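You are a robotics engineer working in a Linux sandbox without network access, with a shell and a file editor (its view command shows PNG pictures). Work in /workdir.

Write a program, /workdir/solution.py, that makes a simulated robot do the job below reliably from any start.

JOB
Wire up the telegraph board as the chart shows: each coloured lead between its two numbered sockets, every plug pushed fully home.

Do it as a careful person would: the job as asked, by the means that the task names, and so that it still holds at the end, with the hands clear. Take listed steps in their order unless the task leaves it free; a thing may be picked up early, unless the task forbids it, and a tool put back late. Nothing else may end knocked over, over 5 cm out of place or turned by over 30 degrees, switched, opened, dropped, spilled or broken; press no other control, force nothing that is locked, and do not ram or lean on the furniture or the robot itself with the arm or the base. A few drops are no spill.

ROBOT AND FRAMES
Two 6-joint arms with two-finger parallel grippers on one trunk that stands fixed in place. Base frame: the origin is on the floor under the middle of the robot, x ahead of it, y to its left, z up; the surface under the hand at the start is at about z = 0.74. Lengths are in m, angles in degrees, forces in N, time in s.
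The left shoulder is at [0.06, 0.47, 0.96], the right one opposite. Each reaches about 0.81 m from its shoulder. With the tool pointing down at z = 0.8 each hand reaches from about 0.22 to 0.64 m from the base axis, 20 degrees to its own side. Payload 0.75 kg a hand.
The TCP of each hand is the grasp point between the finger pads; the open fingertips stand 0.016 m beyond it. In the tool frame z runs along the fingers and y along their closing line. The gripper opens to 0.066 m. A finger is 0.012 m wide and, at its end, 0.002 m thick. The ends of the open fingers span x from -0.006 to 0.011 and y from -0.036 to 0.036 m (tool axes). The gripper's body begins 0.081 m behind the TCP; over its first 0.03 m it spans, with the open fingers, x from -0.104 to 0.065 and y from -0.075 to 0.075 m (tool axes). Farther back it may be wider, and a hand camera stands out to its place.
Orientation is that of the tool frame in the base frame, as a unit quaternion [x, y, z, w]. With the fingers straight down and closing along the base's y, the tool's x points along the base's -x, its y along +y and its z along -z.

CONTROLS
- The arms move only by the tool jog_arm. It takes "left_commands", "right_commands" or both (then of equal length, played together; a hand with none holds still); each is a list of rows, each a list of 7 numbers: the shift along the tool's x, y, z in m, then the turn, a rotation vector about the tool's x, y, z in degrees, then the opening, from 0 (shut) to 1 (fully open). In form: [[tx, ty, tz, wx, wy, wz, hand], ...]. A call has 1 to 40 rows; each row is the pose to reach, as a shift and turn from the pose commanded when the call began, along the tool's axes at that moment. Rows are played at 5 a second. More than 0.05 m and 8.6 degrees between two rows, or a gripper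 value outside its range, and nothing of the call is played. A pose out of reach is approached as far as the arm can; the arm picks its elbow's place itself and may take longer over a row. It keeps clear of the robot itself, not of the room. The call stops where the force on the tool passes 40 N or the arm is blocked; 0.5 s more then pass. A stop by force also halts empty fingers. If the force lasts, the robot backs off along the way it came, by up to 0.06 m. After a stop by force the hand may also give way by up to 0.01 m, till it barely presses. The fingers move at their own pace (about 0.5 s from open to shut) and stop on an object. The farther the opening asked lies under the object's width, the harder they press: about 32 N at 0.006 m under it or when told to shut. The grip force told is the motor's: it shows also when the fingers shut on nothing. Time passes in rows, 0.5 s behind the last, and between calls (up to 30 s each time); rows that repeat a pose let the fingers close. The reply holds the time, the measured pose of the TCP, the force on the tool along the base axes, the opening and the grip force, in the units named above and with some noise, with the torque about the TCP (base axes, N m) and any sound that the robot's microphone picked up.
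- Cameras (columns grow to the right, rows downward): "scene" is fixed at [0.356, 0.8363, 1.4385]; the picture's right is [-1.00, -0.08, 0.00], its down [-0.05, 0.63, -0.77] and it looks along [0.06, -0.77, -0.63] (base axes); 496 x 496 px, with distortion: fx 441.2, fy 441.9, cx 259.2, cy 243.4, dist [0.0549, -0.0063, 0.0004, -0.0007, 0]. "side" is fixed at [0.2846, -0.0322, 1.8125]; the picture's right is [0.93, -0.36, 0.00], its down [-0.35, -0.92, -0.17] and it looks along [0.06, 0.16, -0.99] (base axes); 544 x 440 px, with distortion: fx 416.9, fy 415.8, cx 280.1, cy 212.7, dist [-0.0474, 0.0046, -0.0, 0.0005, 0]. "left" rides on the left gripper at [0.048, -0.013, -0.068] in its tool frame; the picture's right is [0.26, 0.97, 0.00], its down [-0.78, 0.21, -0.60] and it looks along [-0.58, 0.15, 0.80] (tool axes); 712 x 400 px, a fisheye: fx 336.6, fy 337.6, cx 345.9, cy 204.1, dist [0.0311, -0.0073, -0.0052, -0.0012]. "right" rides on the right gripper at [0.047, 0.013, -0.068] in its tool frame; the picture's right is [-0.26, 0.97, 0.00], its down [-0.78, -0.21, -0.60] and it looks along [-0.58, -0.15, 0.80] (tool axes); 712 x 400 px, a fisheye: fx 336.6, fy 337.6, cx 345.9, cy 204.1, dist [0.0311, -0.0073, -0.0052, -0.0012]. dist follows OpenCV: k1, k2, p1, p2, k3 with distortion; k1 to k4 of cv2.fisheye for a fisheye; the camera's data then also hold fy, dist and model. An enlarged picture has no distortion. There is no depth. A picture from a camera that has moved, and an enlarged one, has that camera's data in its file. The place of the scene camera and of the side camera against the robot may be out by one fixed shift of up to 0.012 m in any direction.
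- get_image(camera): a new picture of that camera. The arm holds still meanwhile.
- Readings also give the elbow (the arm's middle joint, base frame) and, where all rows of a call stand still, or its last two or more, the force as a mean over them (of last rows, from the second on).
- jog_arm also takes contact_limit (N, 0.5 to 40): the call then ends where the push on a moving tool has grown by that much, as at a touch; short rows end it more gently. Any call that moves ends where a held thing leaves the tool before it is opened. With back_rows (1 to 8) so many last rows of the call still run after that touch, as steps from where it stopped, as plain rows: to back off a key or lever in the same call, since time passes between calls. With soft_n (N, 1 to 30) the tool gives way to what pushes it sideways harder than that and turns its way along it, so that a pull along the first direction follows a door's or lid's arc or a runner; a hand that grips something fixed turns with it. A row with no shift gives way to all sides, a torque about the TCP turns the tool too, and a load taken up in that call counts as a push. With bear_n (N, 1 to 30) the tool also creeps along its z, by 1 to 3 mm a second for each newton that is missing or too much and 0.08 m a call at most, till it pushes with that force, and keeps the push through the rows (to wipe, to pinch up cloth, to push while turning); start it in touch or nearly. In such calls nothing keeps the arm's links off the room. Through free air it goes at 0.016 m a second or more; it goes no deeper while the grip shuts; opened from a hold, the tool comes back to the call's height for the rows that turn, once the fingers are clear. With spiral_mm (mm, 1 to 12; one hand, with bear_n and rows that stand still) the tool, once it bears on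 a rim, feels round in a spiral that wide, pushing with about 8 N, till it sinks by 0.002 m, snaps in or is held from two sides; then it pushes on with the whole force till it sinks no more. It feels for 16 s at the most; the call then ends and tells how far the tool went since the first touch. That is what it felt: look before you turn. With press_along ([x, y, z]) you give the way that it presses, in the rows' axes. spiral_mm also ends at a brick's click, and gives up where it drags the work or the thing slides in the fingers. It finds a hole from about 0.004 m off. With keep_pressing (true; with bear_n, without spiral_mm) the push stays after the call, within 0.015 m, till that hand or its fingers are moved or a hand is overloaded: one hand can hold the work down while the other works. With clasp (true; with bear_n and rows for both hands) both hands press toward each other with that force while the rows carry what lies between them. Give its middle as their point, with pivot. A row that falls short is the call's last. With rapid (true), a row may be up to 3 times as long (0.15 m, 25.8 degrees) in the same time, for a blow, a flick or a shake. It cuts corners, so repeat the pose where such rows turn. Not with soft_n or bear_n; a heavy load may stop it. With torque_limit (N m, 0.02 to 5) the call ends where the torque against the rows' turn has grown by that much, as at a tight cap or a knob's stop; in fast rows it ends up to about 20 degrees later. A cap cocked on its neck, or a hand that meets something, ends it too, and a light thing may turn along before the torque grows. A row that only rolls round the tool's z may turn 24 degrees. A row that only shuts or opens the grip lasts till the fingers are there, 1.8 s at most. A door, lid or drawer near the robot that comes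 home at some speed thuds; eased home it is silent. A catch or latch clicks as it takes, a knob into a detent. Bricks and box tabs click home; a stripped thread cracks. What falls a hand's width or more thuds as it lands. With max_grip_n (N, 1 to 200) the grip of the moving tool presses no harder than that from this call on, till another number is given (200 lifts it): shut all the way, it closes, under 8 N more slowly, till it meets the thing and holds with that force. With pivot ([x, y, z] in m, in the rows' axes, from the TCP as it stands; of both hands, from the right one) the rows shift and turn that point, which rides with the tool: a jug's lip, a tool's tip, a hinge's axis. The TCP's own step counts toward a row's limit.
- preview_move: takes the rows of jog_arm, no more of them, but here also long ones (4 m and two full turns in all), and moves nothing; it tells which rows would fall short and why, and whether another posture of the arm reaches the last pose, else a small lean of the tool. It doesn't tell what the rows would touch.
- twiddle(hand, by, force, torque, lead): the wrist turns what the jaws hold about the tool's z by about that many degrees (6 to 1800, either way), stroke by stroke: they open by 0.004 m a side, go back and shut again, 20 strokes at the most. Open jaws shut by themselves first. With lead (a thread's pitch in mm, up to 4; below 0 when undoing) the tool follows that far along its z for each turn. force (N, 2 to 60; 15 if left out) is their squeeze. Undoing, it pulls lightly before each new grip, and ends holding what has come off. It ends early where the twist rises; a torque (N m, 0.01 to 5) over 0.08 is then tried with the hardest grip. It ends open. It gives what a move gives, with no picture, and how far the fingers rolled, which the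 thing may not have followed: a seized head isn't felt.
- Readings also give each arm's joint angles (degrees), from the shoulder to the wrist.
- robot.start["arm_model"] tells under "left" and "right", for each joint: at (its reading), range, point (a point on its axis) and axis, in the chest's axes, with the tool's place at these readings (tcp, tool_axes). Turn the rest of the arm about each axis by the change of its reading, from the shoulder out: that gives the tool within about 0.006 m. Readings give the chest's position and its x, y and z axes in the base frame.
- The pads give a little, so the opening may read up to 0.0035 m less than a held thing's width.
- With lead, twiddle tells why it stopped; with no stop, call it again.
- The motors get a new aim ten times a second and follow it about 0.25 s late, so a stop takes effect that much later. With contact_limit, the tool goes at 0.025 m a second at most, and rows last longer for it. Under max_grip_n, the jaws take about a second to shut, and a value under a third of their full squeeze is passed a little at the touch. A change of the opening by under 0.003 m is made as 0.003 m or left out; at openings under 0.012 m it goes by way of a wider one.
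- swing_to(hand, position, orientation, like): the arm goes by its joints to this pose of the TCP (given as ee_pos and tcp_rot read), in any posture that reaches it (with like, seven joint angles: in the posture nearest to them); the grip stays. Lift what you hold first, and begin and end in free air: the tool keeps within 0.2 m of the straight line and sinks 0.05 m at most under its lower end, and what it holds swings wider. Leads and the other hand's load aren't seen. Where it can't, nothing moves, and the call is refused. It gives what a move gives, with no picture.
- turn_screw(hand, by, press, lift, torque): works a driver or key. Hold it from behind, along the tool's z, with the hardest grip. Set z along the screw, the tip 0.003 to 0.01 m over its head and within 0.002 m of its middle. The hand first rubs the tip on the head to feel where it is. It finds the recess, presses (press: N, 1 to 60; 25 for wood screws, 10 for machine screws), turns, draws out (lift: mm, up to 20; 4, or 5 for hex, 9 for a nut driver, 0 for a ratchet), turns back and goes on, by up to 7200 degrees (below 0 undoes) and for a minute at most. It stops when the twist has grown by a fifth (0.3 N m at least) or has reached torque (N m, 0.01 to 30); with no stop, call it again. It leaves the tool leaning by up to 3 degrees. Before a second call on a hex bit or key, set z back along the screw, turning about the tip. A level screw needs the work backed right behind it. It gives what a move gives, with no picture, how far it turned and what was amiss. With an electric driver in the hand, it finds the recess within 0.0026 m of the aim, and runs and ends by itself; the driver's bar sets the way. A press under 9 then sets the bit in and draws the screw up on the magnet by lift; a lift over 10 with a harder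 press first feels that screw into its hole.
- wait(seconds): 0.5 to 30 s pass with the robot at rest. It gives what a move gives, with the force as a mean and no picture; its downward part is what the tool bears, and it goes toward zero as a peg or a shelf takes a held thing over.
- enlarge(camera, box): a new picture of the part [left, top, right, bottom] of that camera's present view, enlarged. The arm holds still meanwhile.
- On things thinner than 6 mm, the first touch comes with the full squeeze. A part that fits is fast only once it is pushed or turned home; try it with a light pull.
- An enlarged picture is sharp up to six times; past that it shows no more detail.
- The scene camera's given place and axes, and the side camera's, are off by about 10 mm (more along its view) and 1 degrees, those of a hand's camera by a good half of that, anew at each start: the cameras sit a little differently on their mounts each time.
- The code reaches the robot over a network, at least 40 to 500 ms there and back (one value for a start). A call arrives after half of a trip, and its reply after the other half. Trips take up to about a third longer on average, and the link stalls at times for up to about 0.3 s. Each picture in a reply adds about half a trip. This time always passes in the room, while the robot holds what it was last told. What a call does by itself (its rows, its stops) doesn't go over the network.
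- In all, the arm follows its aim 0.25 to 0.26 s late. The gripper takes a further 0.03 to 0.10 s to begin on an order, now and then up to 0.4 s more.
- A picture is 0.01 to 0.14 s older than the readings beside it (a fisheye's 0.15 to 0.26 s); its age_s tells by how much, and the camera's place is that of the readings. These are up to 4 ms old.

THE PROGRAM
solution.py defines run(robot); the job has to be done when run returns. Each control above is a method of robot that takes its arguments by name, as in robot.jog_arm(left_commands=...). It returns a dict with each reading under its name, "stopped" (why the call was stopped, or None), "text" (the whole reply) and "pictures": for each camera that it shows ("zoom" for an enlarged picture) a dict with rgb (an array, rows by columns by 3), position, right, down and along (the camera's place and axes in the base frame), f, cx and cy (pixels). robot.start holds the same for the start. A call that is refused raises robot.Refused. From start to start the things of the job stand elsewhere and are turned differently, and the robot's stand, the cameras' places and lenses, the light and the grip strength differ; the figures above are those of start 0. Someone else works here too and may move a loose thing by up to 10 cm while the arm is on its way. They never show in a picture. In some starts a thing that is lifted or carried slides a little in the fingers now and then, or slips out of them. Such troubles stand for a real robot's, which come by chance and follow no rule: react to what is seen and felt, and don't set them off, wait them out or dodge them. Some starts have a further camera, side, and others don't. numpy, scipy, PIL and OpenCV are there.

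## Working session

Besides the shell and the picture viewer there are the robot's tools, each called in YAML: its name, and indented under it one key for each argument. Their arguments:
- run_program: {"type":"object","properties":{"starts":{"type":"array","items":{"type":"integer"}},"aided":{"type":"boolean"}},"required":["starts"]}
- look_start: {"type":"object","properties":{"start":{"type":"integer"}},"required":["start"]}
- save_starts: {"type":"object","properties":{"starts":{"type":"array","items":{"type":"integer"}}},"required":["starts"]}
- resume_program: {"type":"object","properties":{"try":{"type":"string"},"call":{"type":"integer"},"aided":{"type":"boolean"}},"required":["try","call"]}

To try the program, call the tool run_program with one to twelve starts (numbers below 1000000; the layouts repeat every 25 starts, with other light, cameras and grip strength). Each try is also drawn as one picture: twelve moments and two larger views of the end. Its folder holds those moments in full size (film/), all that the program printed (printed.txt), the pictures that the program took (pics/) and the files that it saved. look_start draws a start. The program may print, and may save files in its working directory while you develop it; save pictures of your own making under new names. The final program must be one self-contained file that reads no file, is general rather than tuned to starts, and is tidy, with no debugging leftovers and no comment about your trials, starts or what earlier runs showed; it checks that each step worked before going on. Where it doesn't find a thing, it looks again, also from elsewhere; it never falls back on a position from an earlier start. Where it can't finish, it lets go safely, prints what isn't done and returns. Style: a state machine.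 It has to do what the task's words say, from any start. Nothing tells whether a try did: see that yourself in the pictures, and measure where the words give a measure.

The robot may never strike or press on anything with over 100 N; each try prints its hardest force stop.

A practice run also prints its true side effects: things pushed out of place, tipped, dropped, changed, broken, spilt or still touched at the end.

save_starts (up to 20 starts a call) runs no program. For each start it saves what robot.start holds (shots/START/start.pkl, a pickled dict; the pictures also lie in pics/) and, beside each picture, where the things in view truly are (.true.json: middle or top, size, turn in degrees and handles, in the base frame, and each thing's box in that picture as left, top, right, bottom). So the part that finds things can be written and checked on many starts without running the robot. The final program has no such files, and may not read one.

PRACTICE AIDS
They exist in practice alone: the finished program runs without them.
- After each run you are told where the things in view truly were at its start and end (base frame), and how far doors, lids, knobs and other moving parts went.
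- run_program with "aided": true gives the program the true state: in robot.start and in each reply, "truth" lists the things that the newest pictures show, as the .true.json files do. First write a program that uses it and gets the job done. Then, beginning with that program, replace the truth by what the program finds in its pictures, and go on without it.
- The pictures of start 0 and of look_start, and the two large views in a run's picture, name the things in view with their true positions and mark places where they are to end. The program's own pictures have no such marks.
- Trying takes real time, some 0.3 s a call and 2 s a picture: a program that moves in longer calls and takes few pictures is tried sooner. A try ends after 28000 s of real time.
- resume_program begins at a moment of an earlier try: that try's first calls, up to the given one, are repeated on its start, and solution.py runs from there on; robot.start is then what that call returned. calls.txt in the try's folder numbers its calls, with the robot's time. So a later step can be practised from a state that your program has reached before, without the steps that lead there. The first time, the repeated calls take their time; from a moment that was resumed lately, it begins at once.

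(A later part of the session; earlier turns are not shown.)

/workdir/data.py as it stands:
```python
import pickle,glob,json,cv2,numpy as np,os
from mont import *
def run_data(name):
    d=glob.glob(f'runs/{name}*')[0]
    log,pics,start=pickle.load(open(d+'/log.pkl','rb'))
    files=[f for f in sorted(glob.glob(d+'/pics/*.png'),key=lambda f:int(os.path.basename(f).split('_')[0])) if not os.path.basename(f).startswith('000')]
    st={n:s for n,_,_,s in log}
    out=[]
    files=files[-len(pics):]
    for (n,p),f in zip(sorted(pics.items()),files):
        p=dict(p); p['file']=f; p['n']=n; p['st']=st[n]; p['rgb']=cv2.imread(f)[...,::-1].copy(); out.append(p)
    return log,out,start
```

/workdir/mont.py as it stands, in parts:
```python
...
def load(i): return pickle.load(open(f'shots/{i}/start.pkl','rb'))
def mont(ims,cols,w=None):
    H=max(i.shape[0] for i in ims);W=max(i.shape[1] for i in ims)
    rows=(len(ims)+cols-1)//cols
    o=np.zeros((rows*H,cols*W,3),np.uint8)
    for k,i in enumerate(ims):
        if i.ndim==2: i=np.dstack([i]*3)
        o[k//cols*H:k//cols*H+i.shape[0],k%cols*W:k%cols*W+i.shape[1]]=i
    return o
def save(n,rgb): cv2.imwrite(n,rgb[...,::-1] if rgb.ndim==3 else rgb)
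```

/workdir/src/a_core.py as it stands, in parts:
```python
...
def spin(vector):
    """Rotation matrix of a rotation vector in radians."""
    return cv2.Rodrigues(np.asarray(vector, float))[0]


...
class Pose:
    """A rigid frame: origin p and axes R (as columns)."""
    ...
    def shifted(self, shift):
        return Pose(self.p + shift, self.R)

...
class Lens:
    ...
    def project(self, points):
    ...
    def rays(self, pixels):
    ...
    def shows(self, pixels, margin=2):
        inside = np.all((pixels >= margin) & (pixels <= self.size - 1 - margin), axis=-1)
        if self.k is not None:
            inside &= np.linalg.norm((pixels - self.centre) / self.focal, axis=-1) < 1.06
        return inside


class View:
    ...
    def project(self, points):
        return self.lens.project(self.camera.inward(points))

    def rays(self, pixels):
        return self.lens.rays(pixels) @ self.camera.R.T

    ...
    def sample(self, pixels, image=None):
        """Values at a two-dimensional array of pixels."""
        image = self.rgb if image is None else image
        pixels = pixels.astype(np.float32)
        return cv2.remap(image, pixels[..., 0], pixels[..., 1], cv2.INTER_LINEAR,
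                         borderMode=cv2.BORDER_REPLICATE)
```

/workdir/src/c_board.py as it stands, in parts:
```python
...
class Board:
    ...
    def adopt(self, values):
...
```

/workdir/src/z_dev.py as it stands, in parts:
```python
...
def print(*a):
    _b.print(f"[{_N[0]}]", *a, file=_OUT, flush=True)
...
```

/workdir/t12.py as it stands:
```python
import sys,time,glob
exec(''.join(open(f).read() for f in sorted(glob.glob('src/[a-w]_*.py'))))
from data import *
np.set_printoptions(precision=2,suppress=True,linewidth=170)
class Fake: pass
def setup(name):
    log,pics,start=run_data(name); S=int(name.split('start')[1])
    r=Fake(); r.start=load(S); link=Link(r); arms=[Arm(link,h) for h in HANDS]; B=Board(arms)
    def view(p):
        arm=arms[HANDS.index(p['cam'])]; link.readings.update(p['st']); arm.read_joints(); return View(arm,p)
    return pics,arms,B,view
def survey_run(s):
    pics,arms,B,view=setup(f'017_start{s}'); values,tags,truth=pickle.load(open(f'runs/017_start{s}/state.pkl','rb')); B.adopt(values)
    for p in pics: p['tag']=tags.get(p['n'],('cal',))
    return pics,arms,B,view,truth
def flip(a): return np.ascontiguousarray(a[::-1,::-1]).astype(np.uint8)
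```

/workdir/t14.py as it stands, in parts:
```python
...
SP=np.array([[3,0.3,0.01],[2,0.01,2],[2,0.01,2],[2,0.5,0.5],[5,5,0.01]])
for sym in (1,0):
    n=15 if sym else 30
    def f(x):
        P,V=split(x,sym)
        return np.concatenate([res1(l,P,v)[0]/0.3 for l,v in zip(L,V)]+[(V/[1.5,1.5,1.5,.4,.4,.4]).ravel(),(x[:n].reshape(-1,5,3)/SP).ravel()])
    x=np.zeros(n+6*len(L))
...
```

View /workdir/v/s.png

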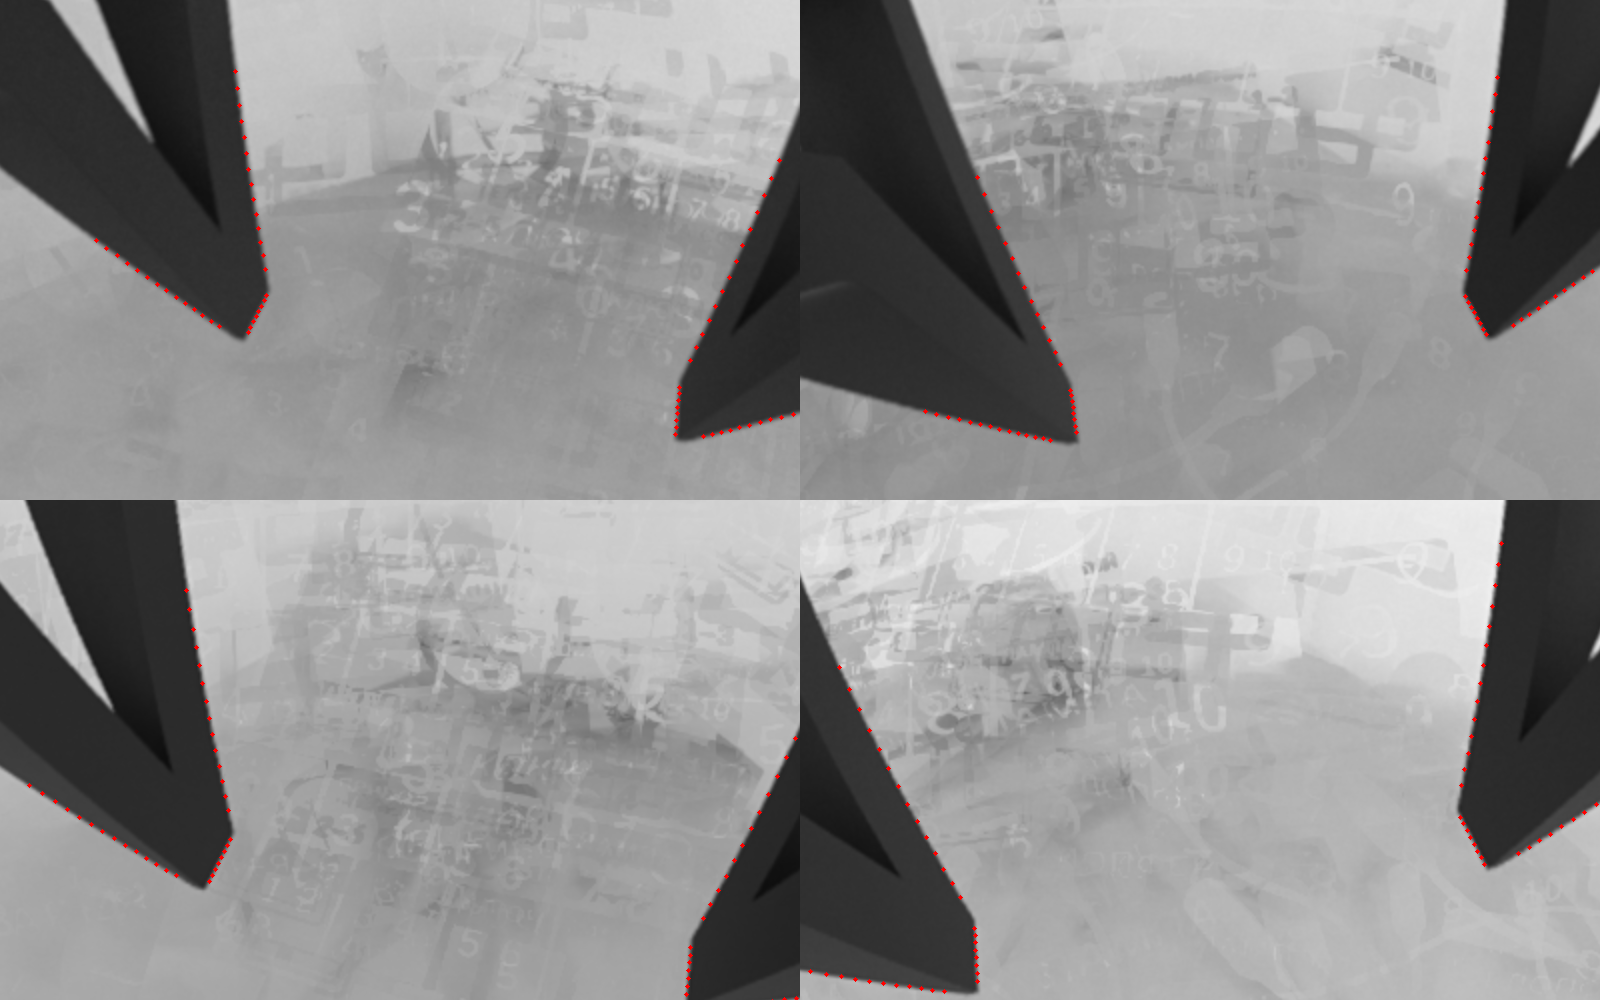

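```bash
cd /workdir; sed -i 's|(V/\[1.5,1.5,1.5,.4,.4,.4\]).ravel()|(V/np.array([[1.5,1.5,1.5,.4,.4,.4] if l[:2]!=(9,"left") else [20,20,20,1,1,1] for l in L])).ravel()|; s|for sym in (1,0)|for sym in (1,)|' t14.py; cat >> t14.py <<'E'
from scipy.spatial import ConvexHull
from scipy.optimize import minimize
P=P[0]; S=[]
for l,v in zip(L,V):
    s,hand,lens,M,sd,im=l; M2=Pose(M.p+v[:3]/1000,spin(np.radians(v[3:]))@M.R)
    g=np.stack(np.meshgrid(np.arange(0,712,4),np.arange(0,400,4)),-1); ok=lens.shows(g,0)
    m=sd[2::16,2::16]<0; m=m|~ok
    lab,n=ndimage.label(~m); keep=lab==lab[10,89]
    S.append((M2,(lens.rays(g)@M2.R.T)[ok],~keep[ok],0.066,g[ok],im))
def parts(k):
    xk,zk,rk,yi,yo,xb,zb,yb,xc,yc,yo25,xn25=k
    tip=[(x,y,15.8) for x in(P[1,0],P[2,0]) for y in(0,2)]
    mid=[(x,y,-25) for x in(P[0,0],xn25) for y in(3,yo25)]
    kn=[(xk+rk*np.cos(a),y,zk+rk*np.sin(a)) for a in np.radians([-90,-45,0,45,90]) for y in(yi,yo)]
    base=[(xb,y,zb) for y in (yi,yo)]
    car=[(x,y,z) for x in(xb,xc) for y in(yb,yc) for z in(zb,-75)]
    return [np.array(tip+mid),np.array(mid+kn+base),np.array(car)]
def mask(k,M,rays,w):
    out=np.full(len(rays),1.0)
    for sg in(-1,1):
        for p in parts(k):
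            e=ConvexHull(np.r_[[[0,0,0]],(p/1000+[0,w/2,0])*[1,sg,1]-M.p]).equations; n=e[np.abs(e[:,3])<1e-9,:3]
            if len(n): out=np.minimum(out,(rays@n.T).max(1))
    return out
def cost(k): return np.concatenate([ (1/(1+np.exp(np.clip(mask(k,M,r,w)/0.004,-30,30)))-m) for M,r,m,w,*_ in S[::2]+S[1:2]])
k0=np.array([19,-44,7,5,27,-21,-52,8,18,40,17.5,17.5])
k=least_squares(lambda k:np.r_[cost(k),(k-k0)/2],k0,diff_step=1e-3,max_nfev=15).x; print(k,(cost(k)**2).sum())
ims=[]
for M,r,m,w,g,im in S[:6]:
    im=np.dstack([im]*3).astype(np.uint8)
    for p in g[(np.abs(mask(k,M,r,w))<0.006)]: cv2.circle(im,tuple(p),1,(255,0,0),-1)
    ims.append(flip(im))
save('v/s.png',mont(ims,2))
E
python t14.py
```

```text
[[[-13.86   3.01 -25.  ]
  [ -1.6   -0.01  15.  ]
  [  9.05   0.01  14.93]
  [  8.22   1.91  14.92]
  [ 14.82  13.37 -15.  ]]

 [[-13.86   3.01 -25.  ]
  [ -1.6   -0.01  15.  ]
  [  9.05   0.01  14.93]
  [  8.22   1.91  14.92]
  [ 14.82  13.37 -15.  ]]]
0 left [-0.84  0.1  -1.59  0.29  0.25  0.42] 0.2 tip shift [-0.56 -0.68 -1.31]
0 right [ 0.24 -1.13 -0.75 -0.41  0.01  0.27] 0.18 tip shift [ 0.34 -0.71 -0.62]
2 left [ 0.16 -0.53 -0.54  0.23 -0.25  0.04] 0.16 tip shift [-0.19 -0.87 -0.67]
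2 right [ 0.57  0.35 -1.41  0.12 -0.39  0.25] 0.19 tip shift [ 0.11  0.04 -1.68]
3 left [ 0.79 -0.7   0.65 -0.04 -0.27 -0.38] 0.12 tip shift [ 0.44 -0.38  0.46]
3 right [ 0.53 -0.49 -2.   -0.24 -0.14 -0.31] 0.19 tip shift [ 0.26  0.07 -2.05]
5 left [-0.06 -0.1   0.27  0.45  0.01  0.34] 0.15 tip shift [-0.12 -0.99  0.37]
5 right [ 0.46 -0.08 -1.17 -0.04 -0.33  0.11] 0.17 tip shift [-0.01 -0.09 -1.41]
8 left [-0.51 -0.35 -0.86  0.02  0.16  0.18] 0.19 tip shift [-0.28 -0.55 -0.71]
8 right [-0.54 -0.03 -1.78 -0.26 -0.07  0.34] 0.2 tip shift [-0.56  0.07 -1.78]
9 left [-8.98  2.21  3.46  0.28 -0.33  0.06] 0.17 tip shift [-9.47  1.75  3.27]
9 right [ 0.45 -1.12 -0.92 -0.25 -0.06 -0.67] 0.14 tip shift [ 0.15 -0.21 -0.88]
[ 19.2  -52.07   7.11   5.52  27.64 -22.94 -51.31   5.62  13.2   37.13  18.43  16.01] 557.0916188132016
```

View /workdir/v/s.png

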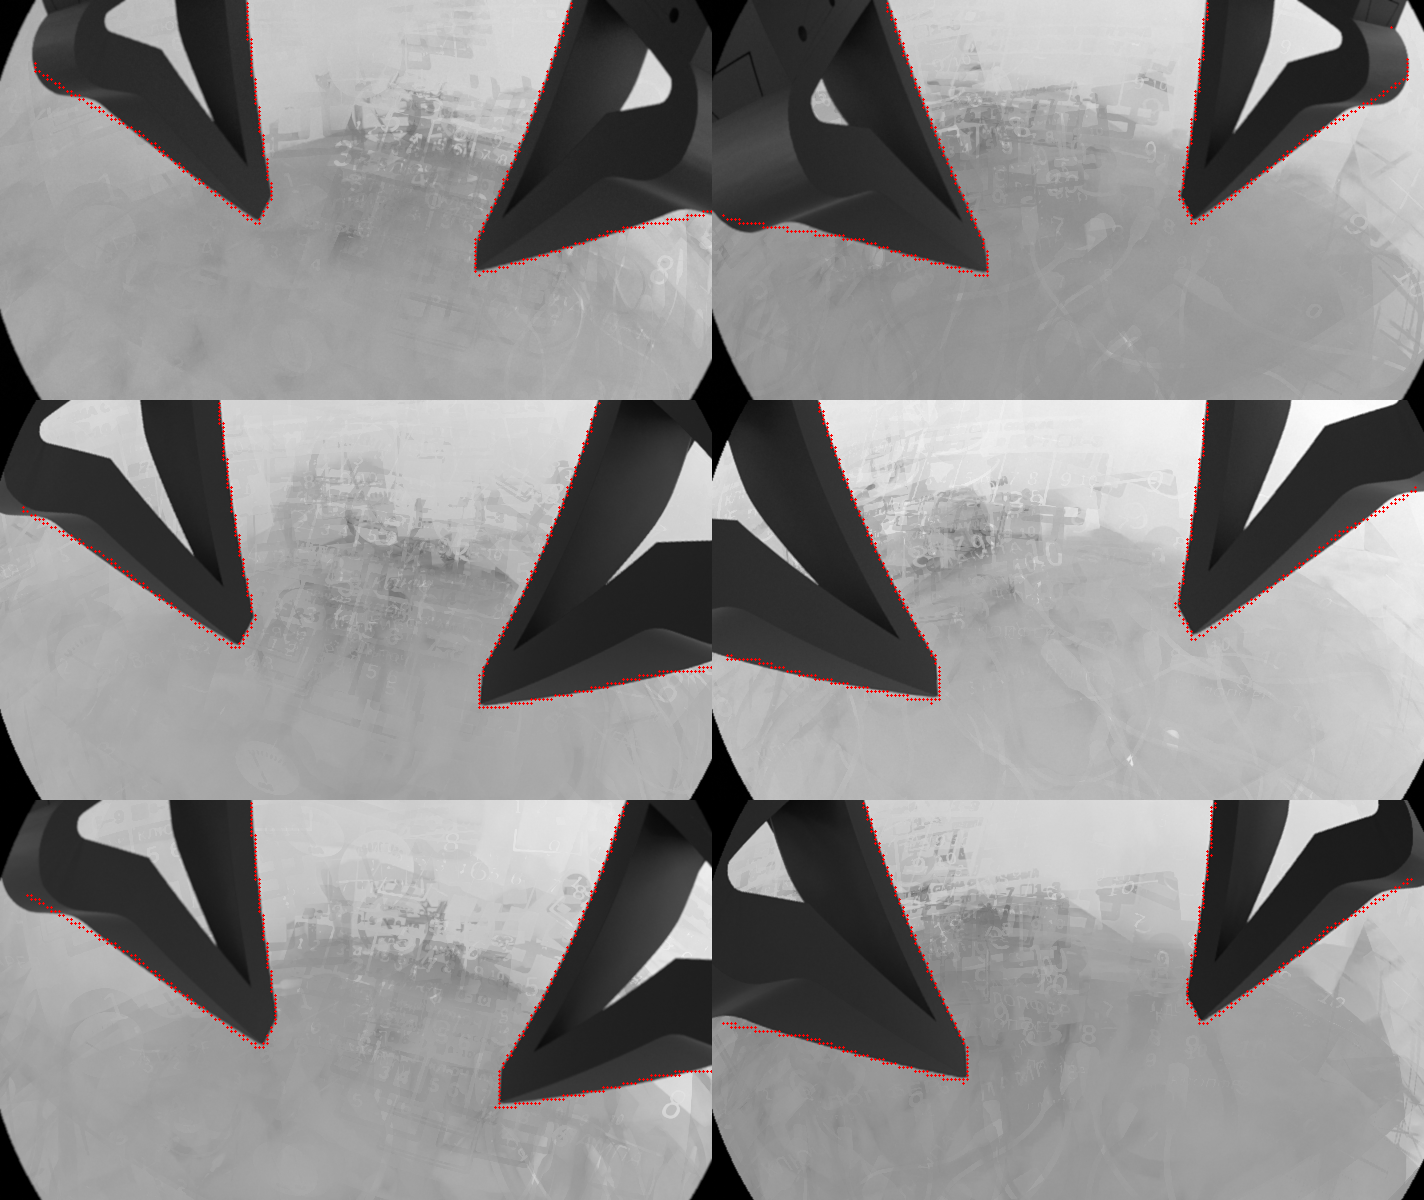

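```bash
cd /workdir; python - <<'E'
s=open('t14.py').read()
i=s.index('def parts(k):'); j=s.index('def mask(')
s=s[:i]+'''def parts(k):
    xk,zk,rk,yi,yo,xb,zb,yb,xc,yc,yo25,xn25=k
    tip=[(x,y,15.0) for x in(P[1,0],P[2,0]) for y in(0,2)]
    mid=[(xb,yb,-55),(xb,yc,-55),(xn25,yb,zb),(xn25,yo25,zb)]
    kn=[(xk+rk*np.cos(a),y,zk+rk*np.sin(a)) for a in np.radians(range(0,360,30)) for y in(yi,yo)]
    car=[(x,y,z) for x in(xb,xc) for y in(yb,40) for z in(-52,-75)]
    return [np.array(tip+mid),np.array(kn),np.array(car)]
'''+s[j:]
s=s.replace('k0=np.array([19,-44,7,5,27,-21,-52,8,18,40,17.5,17.5])','k0=np.array([19,-50,8,5,27,-23,-45,5.2,14,27,25,21.])')
s+='''
pics,arms,B,view=setup('015_start1'); B.adopt(pickle.load(open('runs/009_start1/values.pkl','rb')))
ims=ims[:2]
for p in pics[3:4]+pics[-2:-1]:
    v=view(p); g=np.stack(np.meshgrid(np.arange(0,712,2),np.arange(0,712,2)),-1).reshape(-1,2); im=p['rgb'].copy()
    for q in g[np.abs(mask(k,arms[0].mount.shifted([0,0,-0.0008]),v.lens.rays(g)@arms[0].mount.R.T,v.width))<0.0008]: cv2.circle(im,tuple(q),1,(0,255,0),-1)
    ims.append(flip(im))
save('v/s.png',mont(ims,2))
'''
open('t14.py','w').write(s)
E
python t14.py | tail -1
```

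```text
[ 17.16 -50.2    9.93   5.43  26.79 -23.86 -44.15   5.72  11.42  27.    24.8   20.67] 340.6195395876007
```

View /workdir/v/s.png

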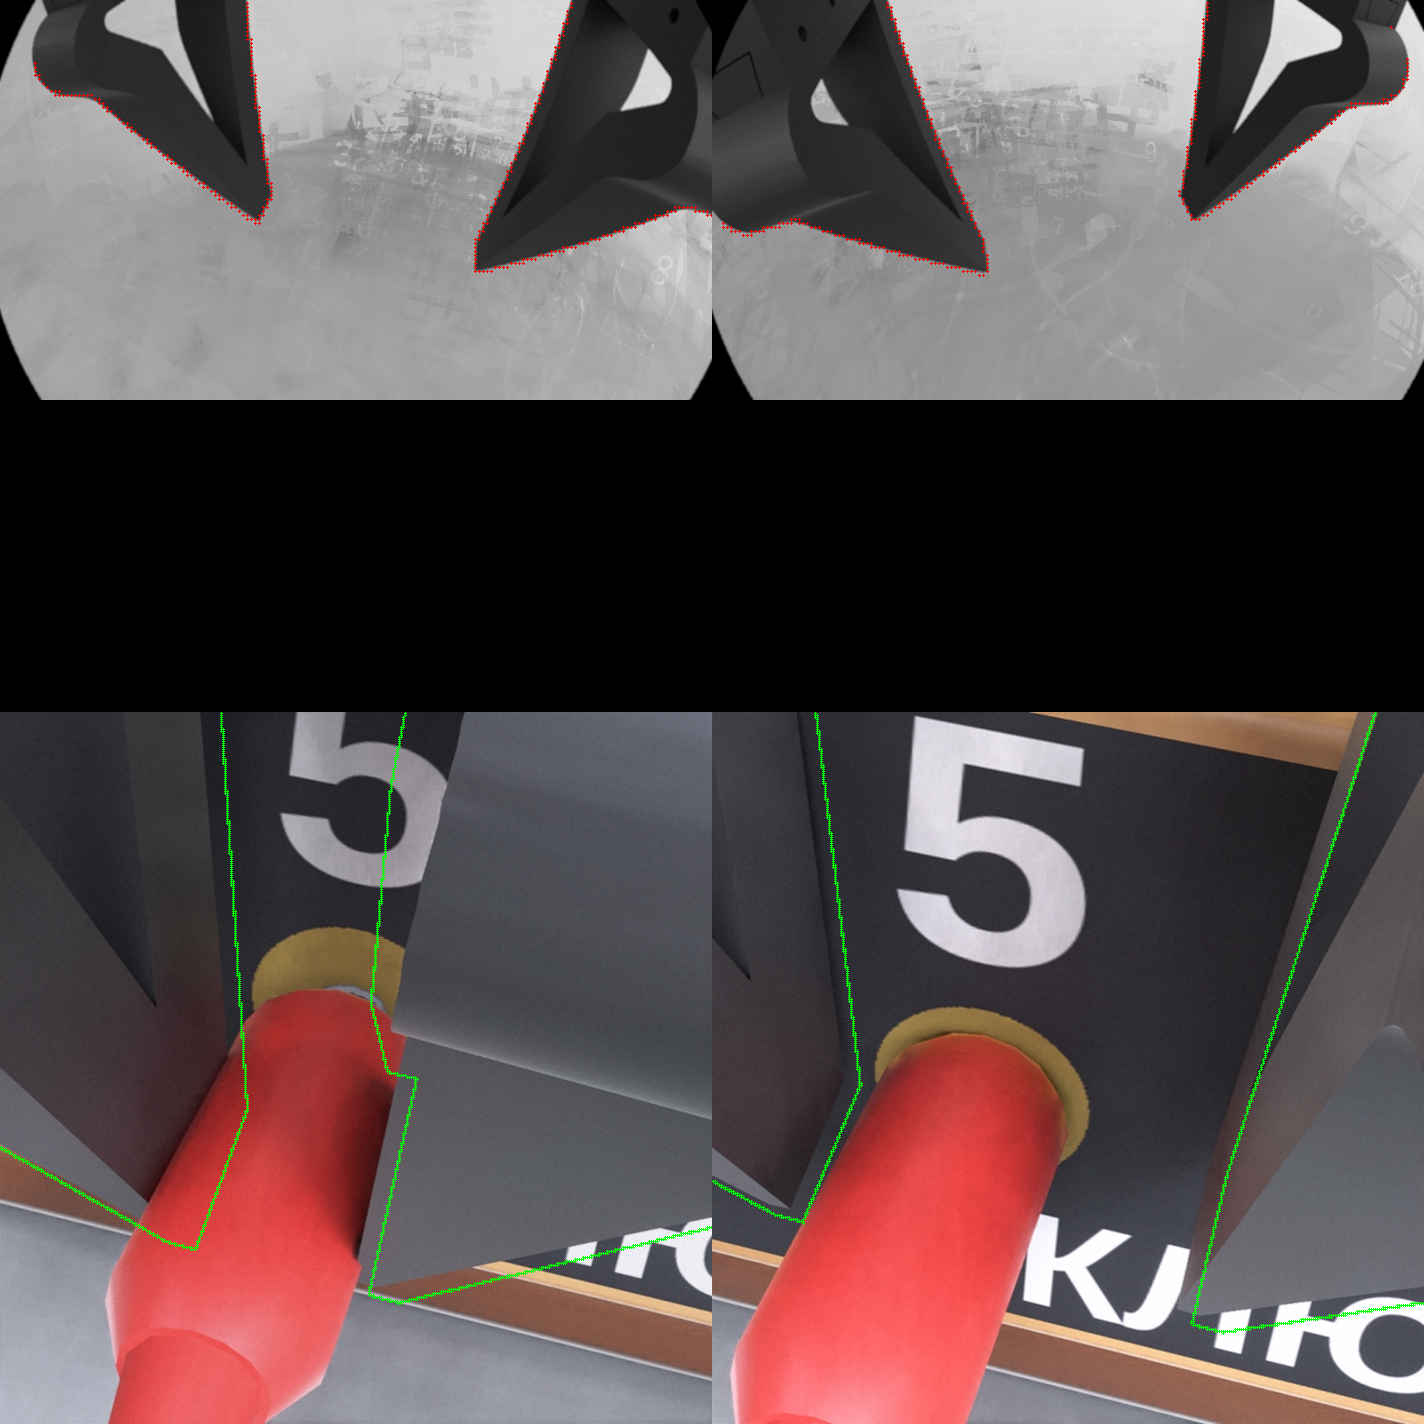

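```bash
cd /workdir; cat > t15.py <<'E'
from t12 import *
for s in (0,2,3,5,8,9):
    pics,arms,B,view,truth=survey_run(s)
    for a,b in zip(pics,pics[1:]):
        if a['tag'][0]=='look' and b['tag'][0]=='lookzoom':
            va,vb=view(a),view(b); W,H=vb.lens.size
            g=np.stack(np.meshgrid(np.arange(W),np.arange(H)),-1).astype(float)
            px=va.lens.project(vb.lens.rays(g)); w=va.sample(px).mean(-1); z=cv2.GaussianBlur(vb.rgb.mean(-1),(0,0),3)
            M=np.eye(2,3,dtype=np.float32); cc,M=cv2.findTransformECC(w,z,M,cv2.MOTION_AFFINE)
            c=np.array([W/2,H/2,1]); k=vb.lens.focal[0]/va.lens.focal[0]
            print(s,a['cam'],b['box'],(W,H),'shift in fisheye px',(M@c-c[:2])/k,'scale',np.diag(M)*100-100,round(cc,3),va.lens.centre,va.lens.focal,np.abs(a['position']-b['position']).max())
E
python t15.py
```

```text
0 right [248, 90, 405, 247] (np.int64(712), np.int64(712)) shift in fisheye px [0.63 0.65] scale [ 0.13 -0.24] 0.984 [345.9 204.1] [336.6 337.6] 0.0
0 right [250, 83, 405, 238] (np.int64(712), np.int64(712)) shift in fisheye px [0.53 0.53] scale [-1.35 -1.32] 0.984 [345.9 204.1] [336.6 337.6] 0.0
0 left [266, 91, 428, 253] (np.int64(712), np.int64(712)) shift in fisheye px [0.83 0.49] scale [-0.87 -0.4 ] 0.982 [345.9 204.1] [336.6 337.6] 0.0
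0 left [270, 86, 426, 242] (np.int64(712), np.int64(712)) shift in fisheye px [0.18 0.38] scale [1.08 0.18] 0.979 [345.9 204.1] [336.6 337.6] 0.0
2 right [276, 68, 436, 228] (np.int64(712), np.int64(712)) shift in fisheye px [0.62 0.58] scale [ 0.17 -0.1 ] 0.992 [345.9 204.1] [336.6 337.6] 0.0
2 right [277, 68, 436, 227] (np.int64(712), np.int64(712)) shift in fisheye px [0.66 0.75] scale [-0.39 -0.25] 0.987 [345.9 204.1] [336.6 337.6] 0.0
2 left [272, 64, 435, 227] (np.int64(712), np.int64(712)) shift in fisheye px [0.76 0.82] scale [ 1.58 -0.65] 0.992 [345.9 204.1] [336.6 337.6] 0.0
2 left [267, 62, 431, 226] (np.int64(712), np.int64(712)) shift in fisheye px [0.7  0.32] scale [-1.71 -1.41] 0.99 [345.9 204.1] [336.6 337.6] 0.0
3 right [256, 82, 413, 240] (np.int64(712), np.int64(712)) shift in fisheye px [0.55 0.29] scale [ 0.13 -0.96] 0.99 [345.9 204.1] [336.6 337.6] 0.0
3 right [256, 85, 410, 238] (np.int64(712), np.int64(712)) shift in fisheye px [0.82 0.64] scale [-2.   -0.51] 0.988 [345.9 204.1] [336.6 337.6] 0.0
3 left [251, 59, 413, 222] (np.int64(712), np.int64(712)) shift in fisheye px [0.65 0.41] scale [-0.57 -1.01] 0.987 [345.9 204.1] [336.6 337.6] 0.0
3 left [254, 54, 409, 210] (np.int64(712), np.int64(712)) shift in fisheye px [ 0.12 -0.39] scale [-0.14 -1.64] 0.987 [345.9 204.1] [336.6 337.6] 0.0
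5 right [265, 69, 423, 227] (np.int64(712), np.int64(712)) shift in fisheye px [0.65 0.92] scale [ 0.21 -0.05] 0.972 [345.9 204.1] [336.6 337.6] 0.0
5 right [258, 67, 423, 231] (np.int64(712), np.int64(712)) shift in fisheye px [0.99 0.6 ] scale [-0.37  0.77] 0.986 [345.9 204.1] [336.6 337.6] 0.00010000000000001674
5 left [266, 96, 425, 256] (np.int64(712), np.int64(712)) shift in fisheye px [0.44 0.79] scale [ 0.13 -0.87] 0.992 [345.9 204.1] [336.6 337.6] 0.0
5 left [268, 98, 431, 261] (np.int64(712), np.int64(712)) shift in fisheye px [0.63 0.71] scale [ 0.07 -0.52] 0.988 [345.9 204.1] [336.6 337.6] 0.0
8 right [262, 80, 420, 238] (np.int64(712), np.int64(712)) shift in fisheye px [0.68 0.41] scale [-0.49  0.07] 0.986 [345.9 204.1] [336.6 337.6] 0.0
8 right [263, 85, 420, 242] (np.int64(712), np.int64(712)) shift in fisheye px [0.14 0.32] scale [-1.54 -1.18] 0.966 [345.9 204.1] [336.6 337.6] 0.0
8 left [244, 86, 407, 248] (np.int64(712), np.int64(712)) shift in fisheye px [0.45 0.71] scale [-0.04 -0.28] 0.993 [345.9 204.1] [336.6 337.6] 0.0
8 left [241, 97, 402, 258] (np.int64(712), np.int64(712)) shift in fisheye px [0.66 0.3 ] scale [-2.01 -0.75] 0.962 [345.9 204.1] [336.6 337.6] 0.0
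9 right [248, 64, 408, 224] (np.int64(712), np.int64(712)) shift in fisheye px [0.49 0.64] scale [-0.42 -0.18] 0.98 [345.9 204.1] [336.6 337.6] 0.0
9 right [243, 69, 396, 223] (np.int64(712), np.int64(712)) shift in fisheye px [0.84 0.65] scale [ 0.02 -0.5 ] 0.982 [345.9 204.1] [336.6 337.6] 0.0
9 left [277, 80, 437, 240] (np.int64(712), np.int64(712)) shift in fisheye px [0.36 0.32] scale [-0.26 -1.6 ] 0.986 [345.9 204.1] [336.6 337.6] 0.0
9 left [278, 76, 436, 234] (np.int64(712), np.int64(712)) shift in fisheye px [0.68 0.24] scale [-0.67 -1.4 ] 0.971 [345.9 204.1] [336.6 337.6] 0.0
```

```bash
cd /workdir; python - <<'E'
from t12 import *
ims=[];z=[]
for s in (0,2,3,5,8,9):
    pics,arms,B,view,truth=survey_run(s)
    if s in(0,3,8): ims+=[flip(p['rgb']) for p in pics if p['tag'][0]=='chart']
    z+=[cv2.resize(flip(p['rgb']),(237,237),interpolation=cv2.INTER_AREA) for p in pics if p['tag'][0] in('pre',)]
save('v/s.png',np.vstack([mont(ims,2)[:,:1422],mont(z,6)]))
E
```

```text
(no output)
```

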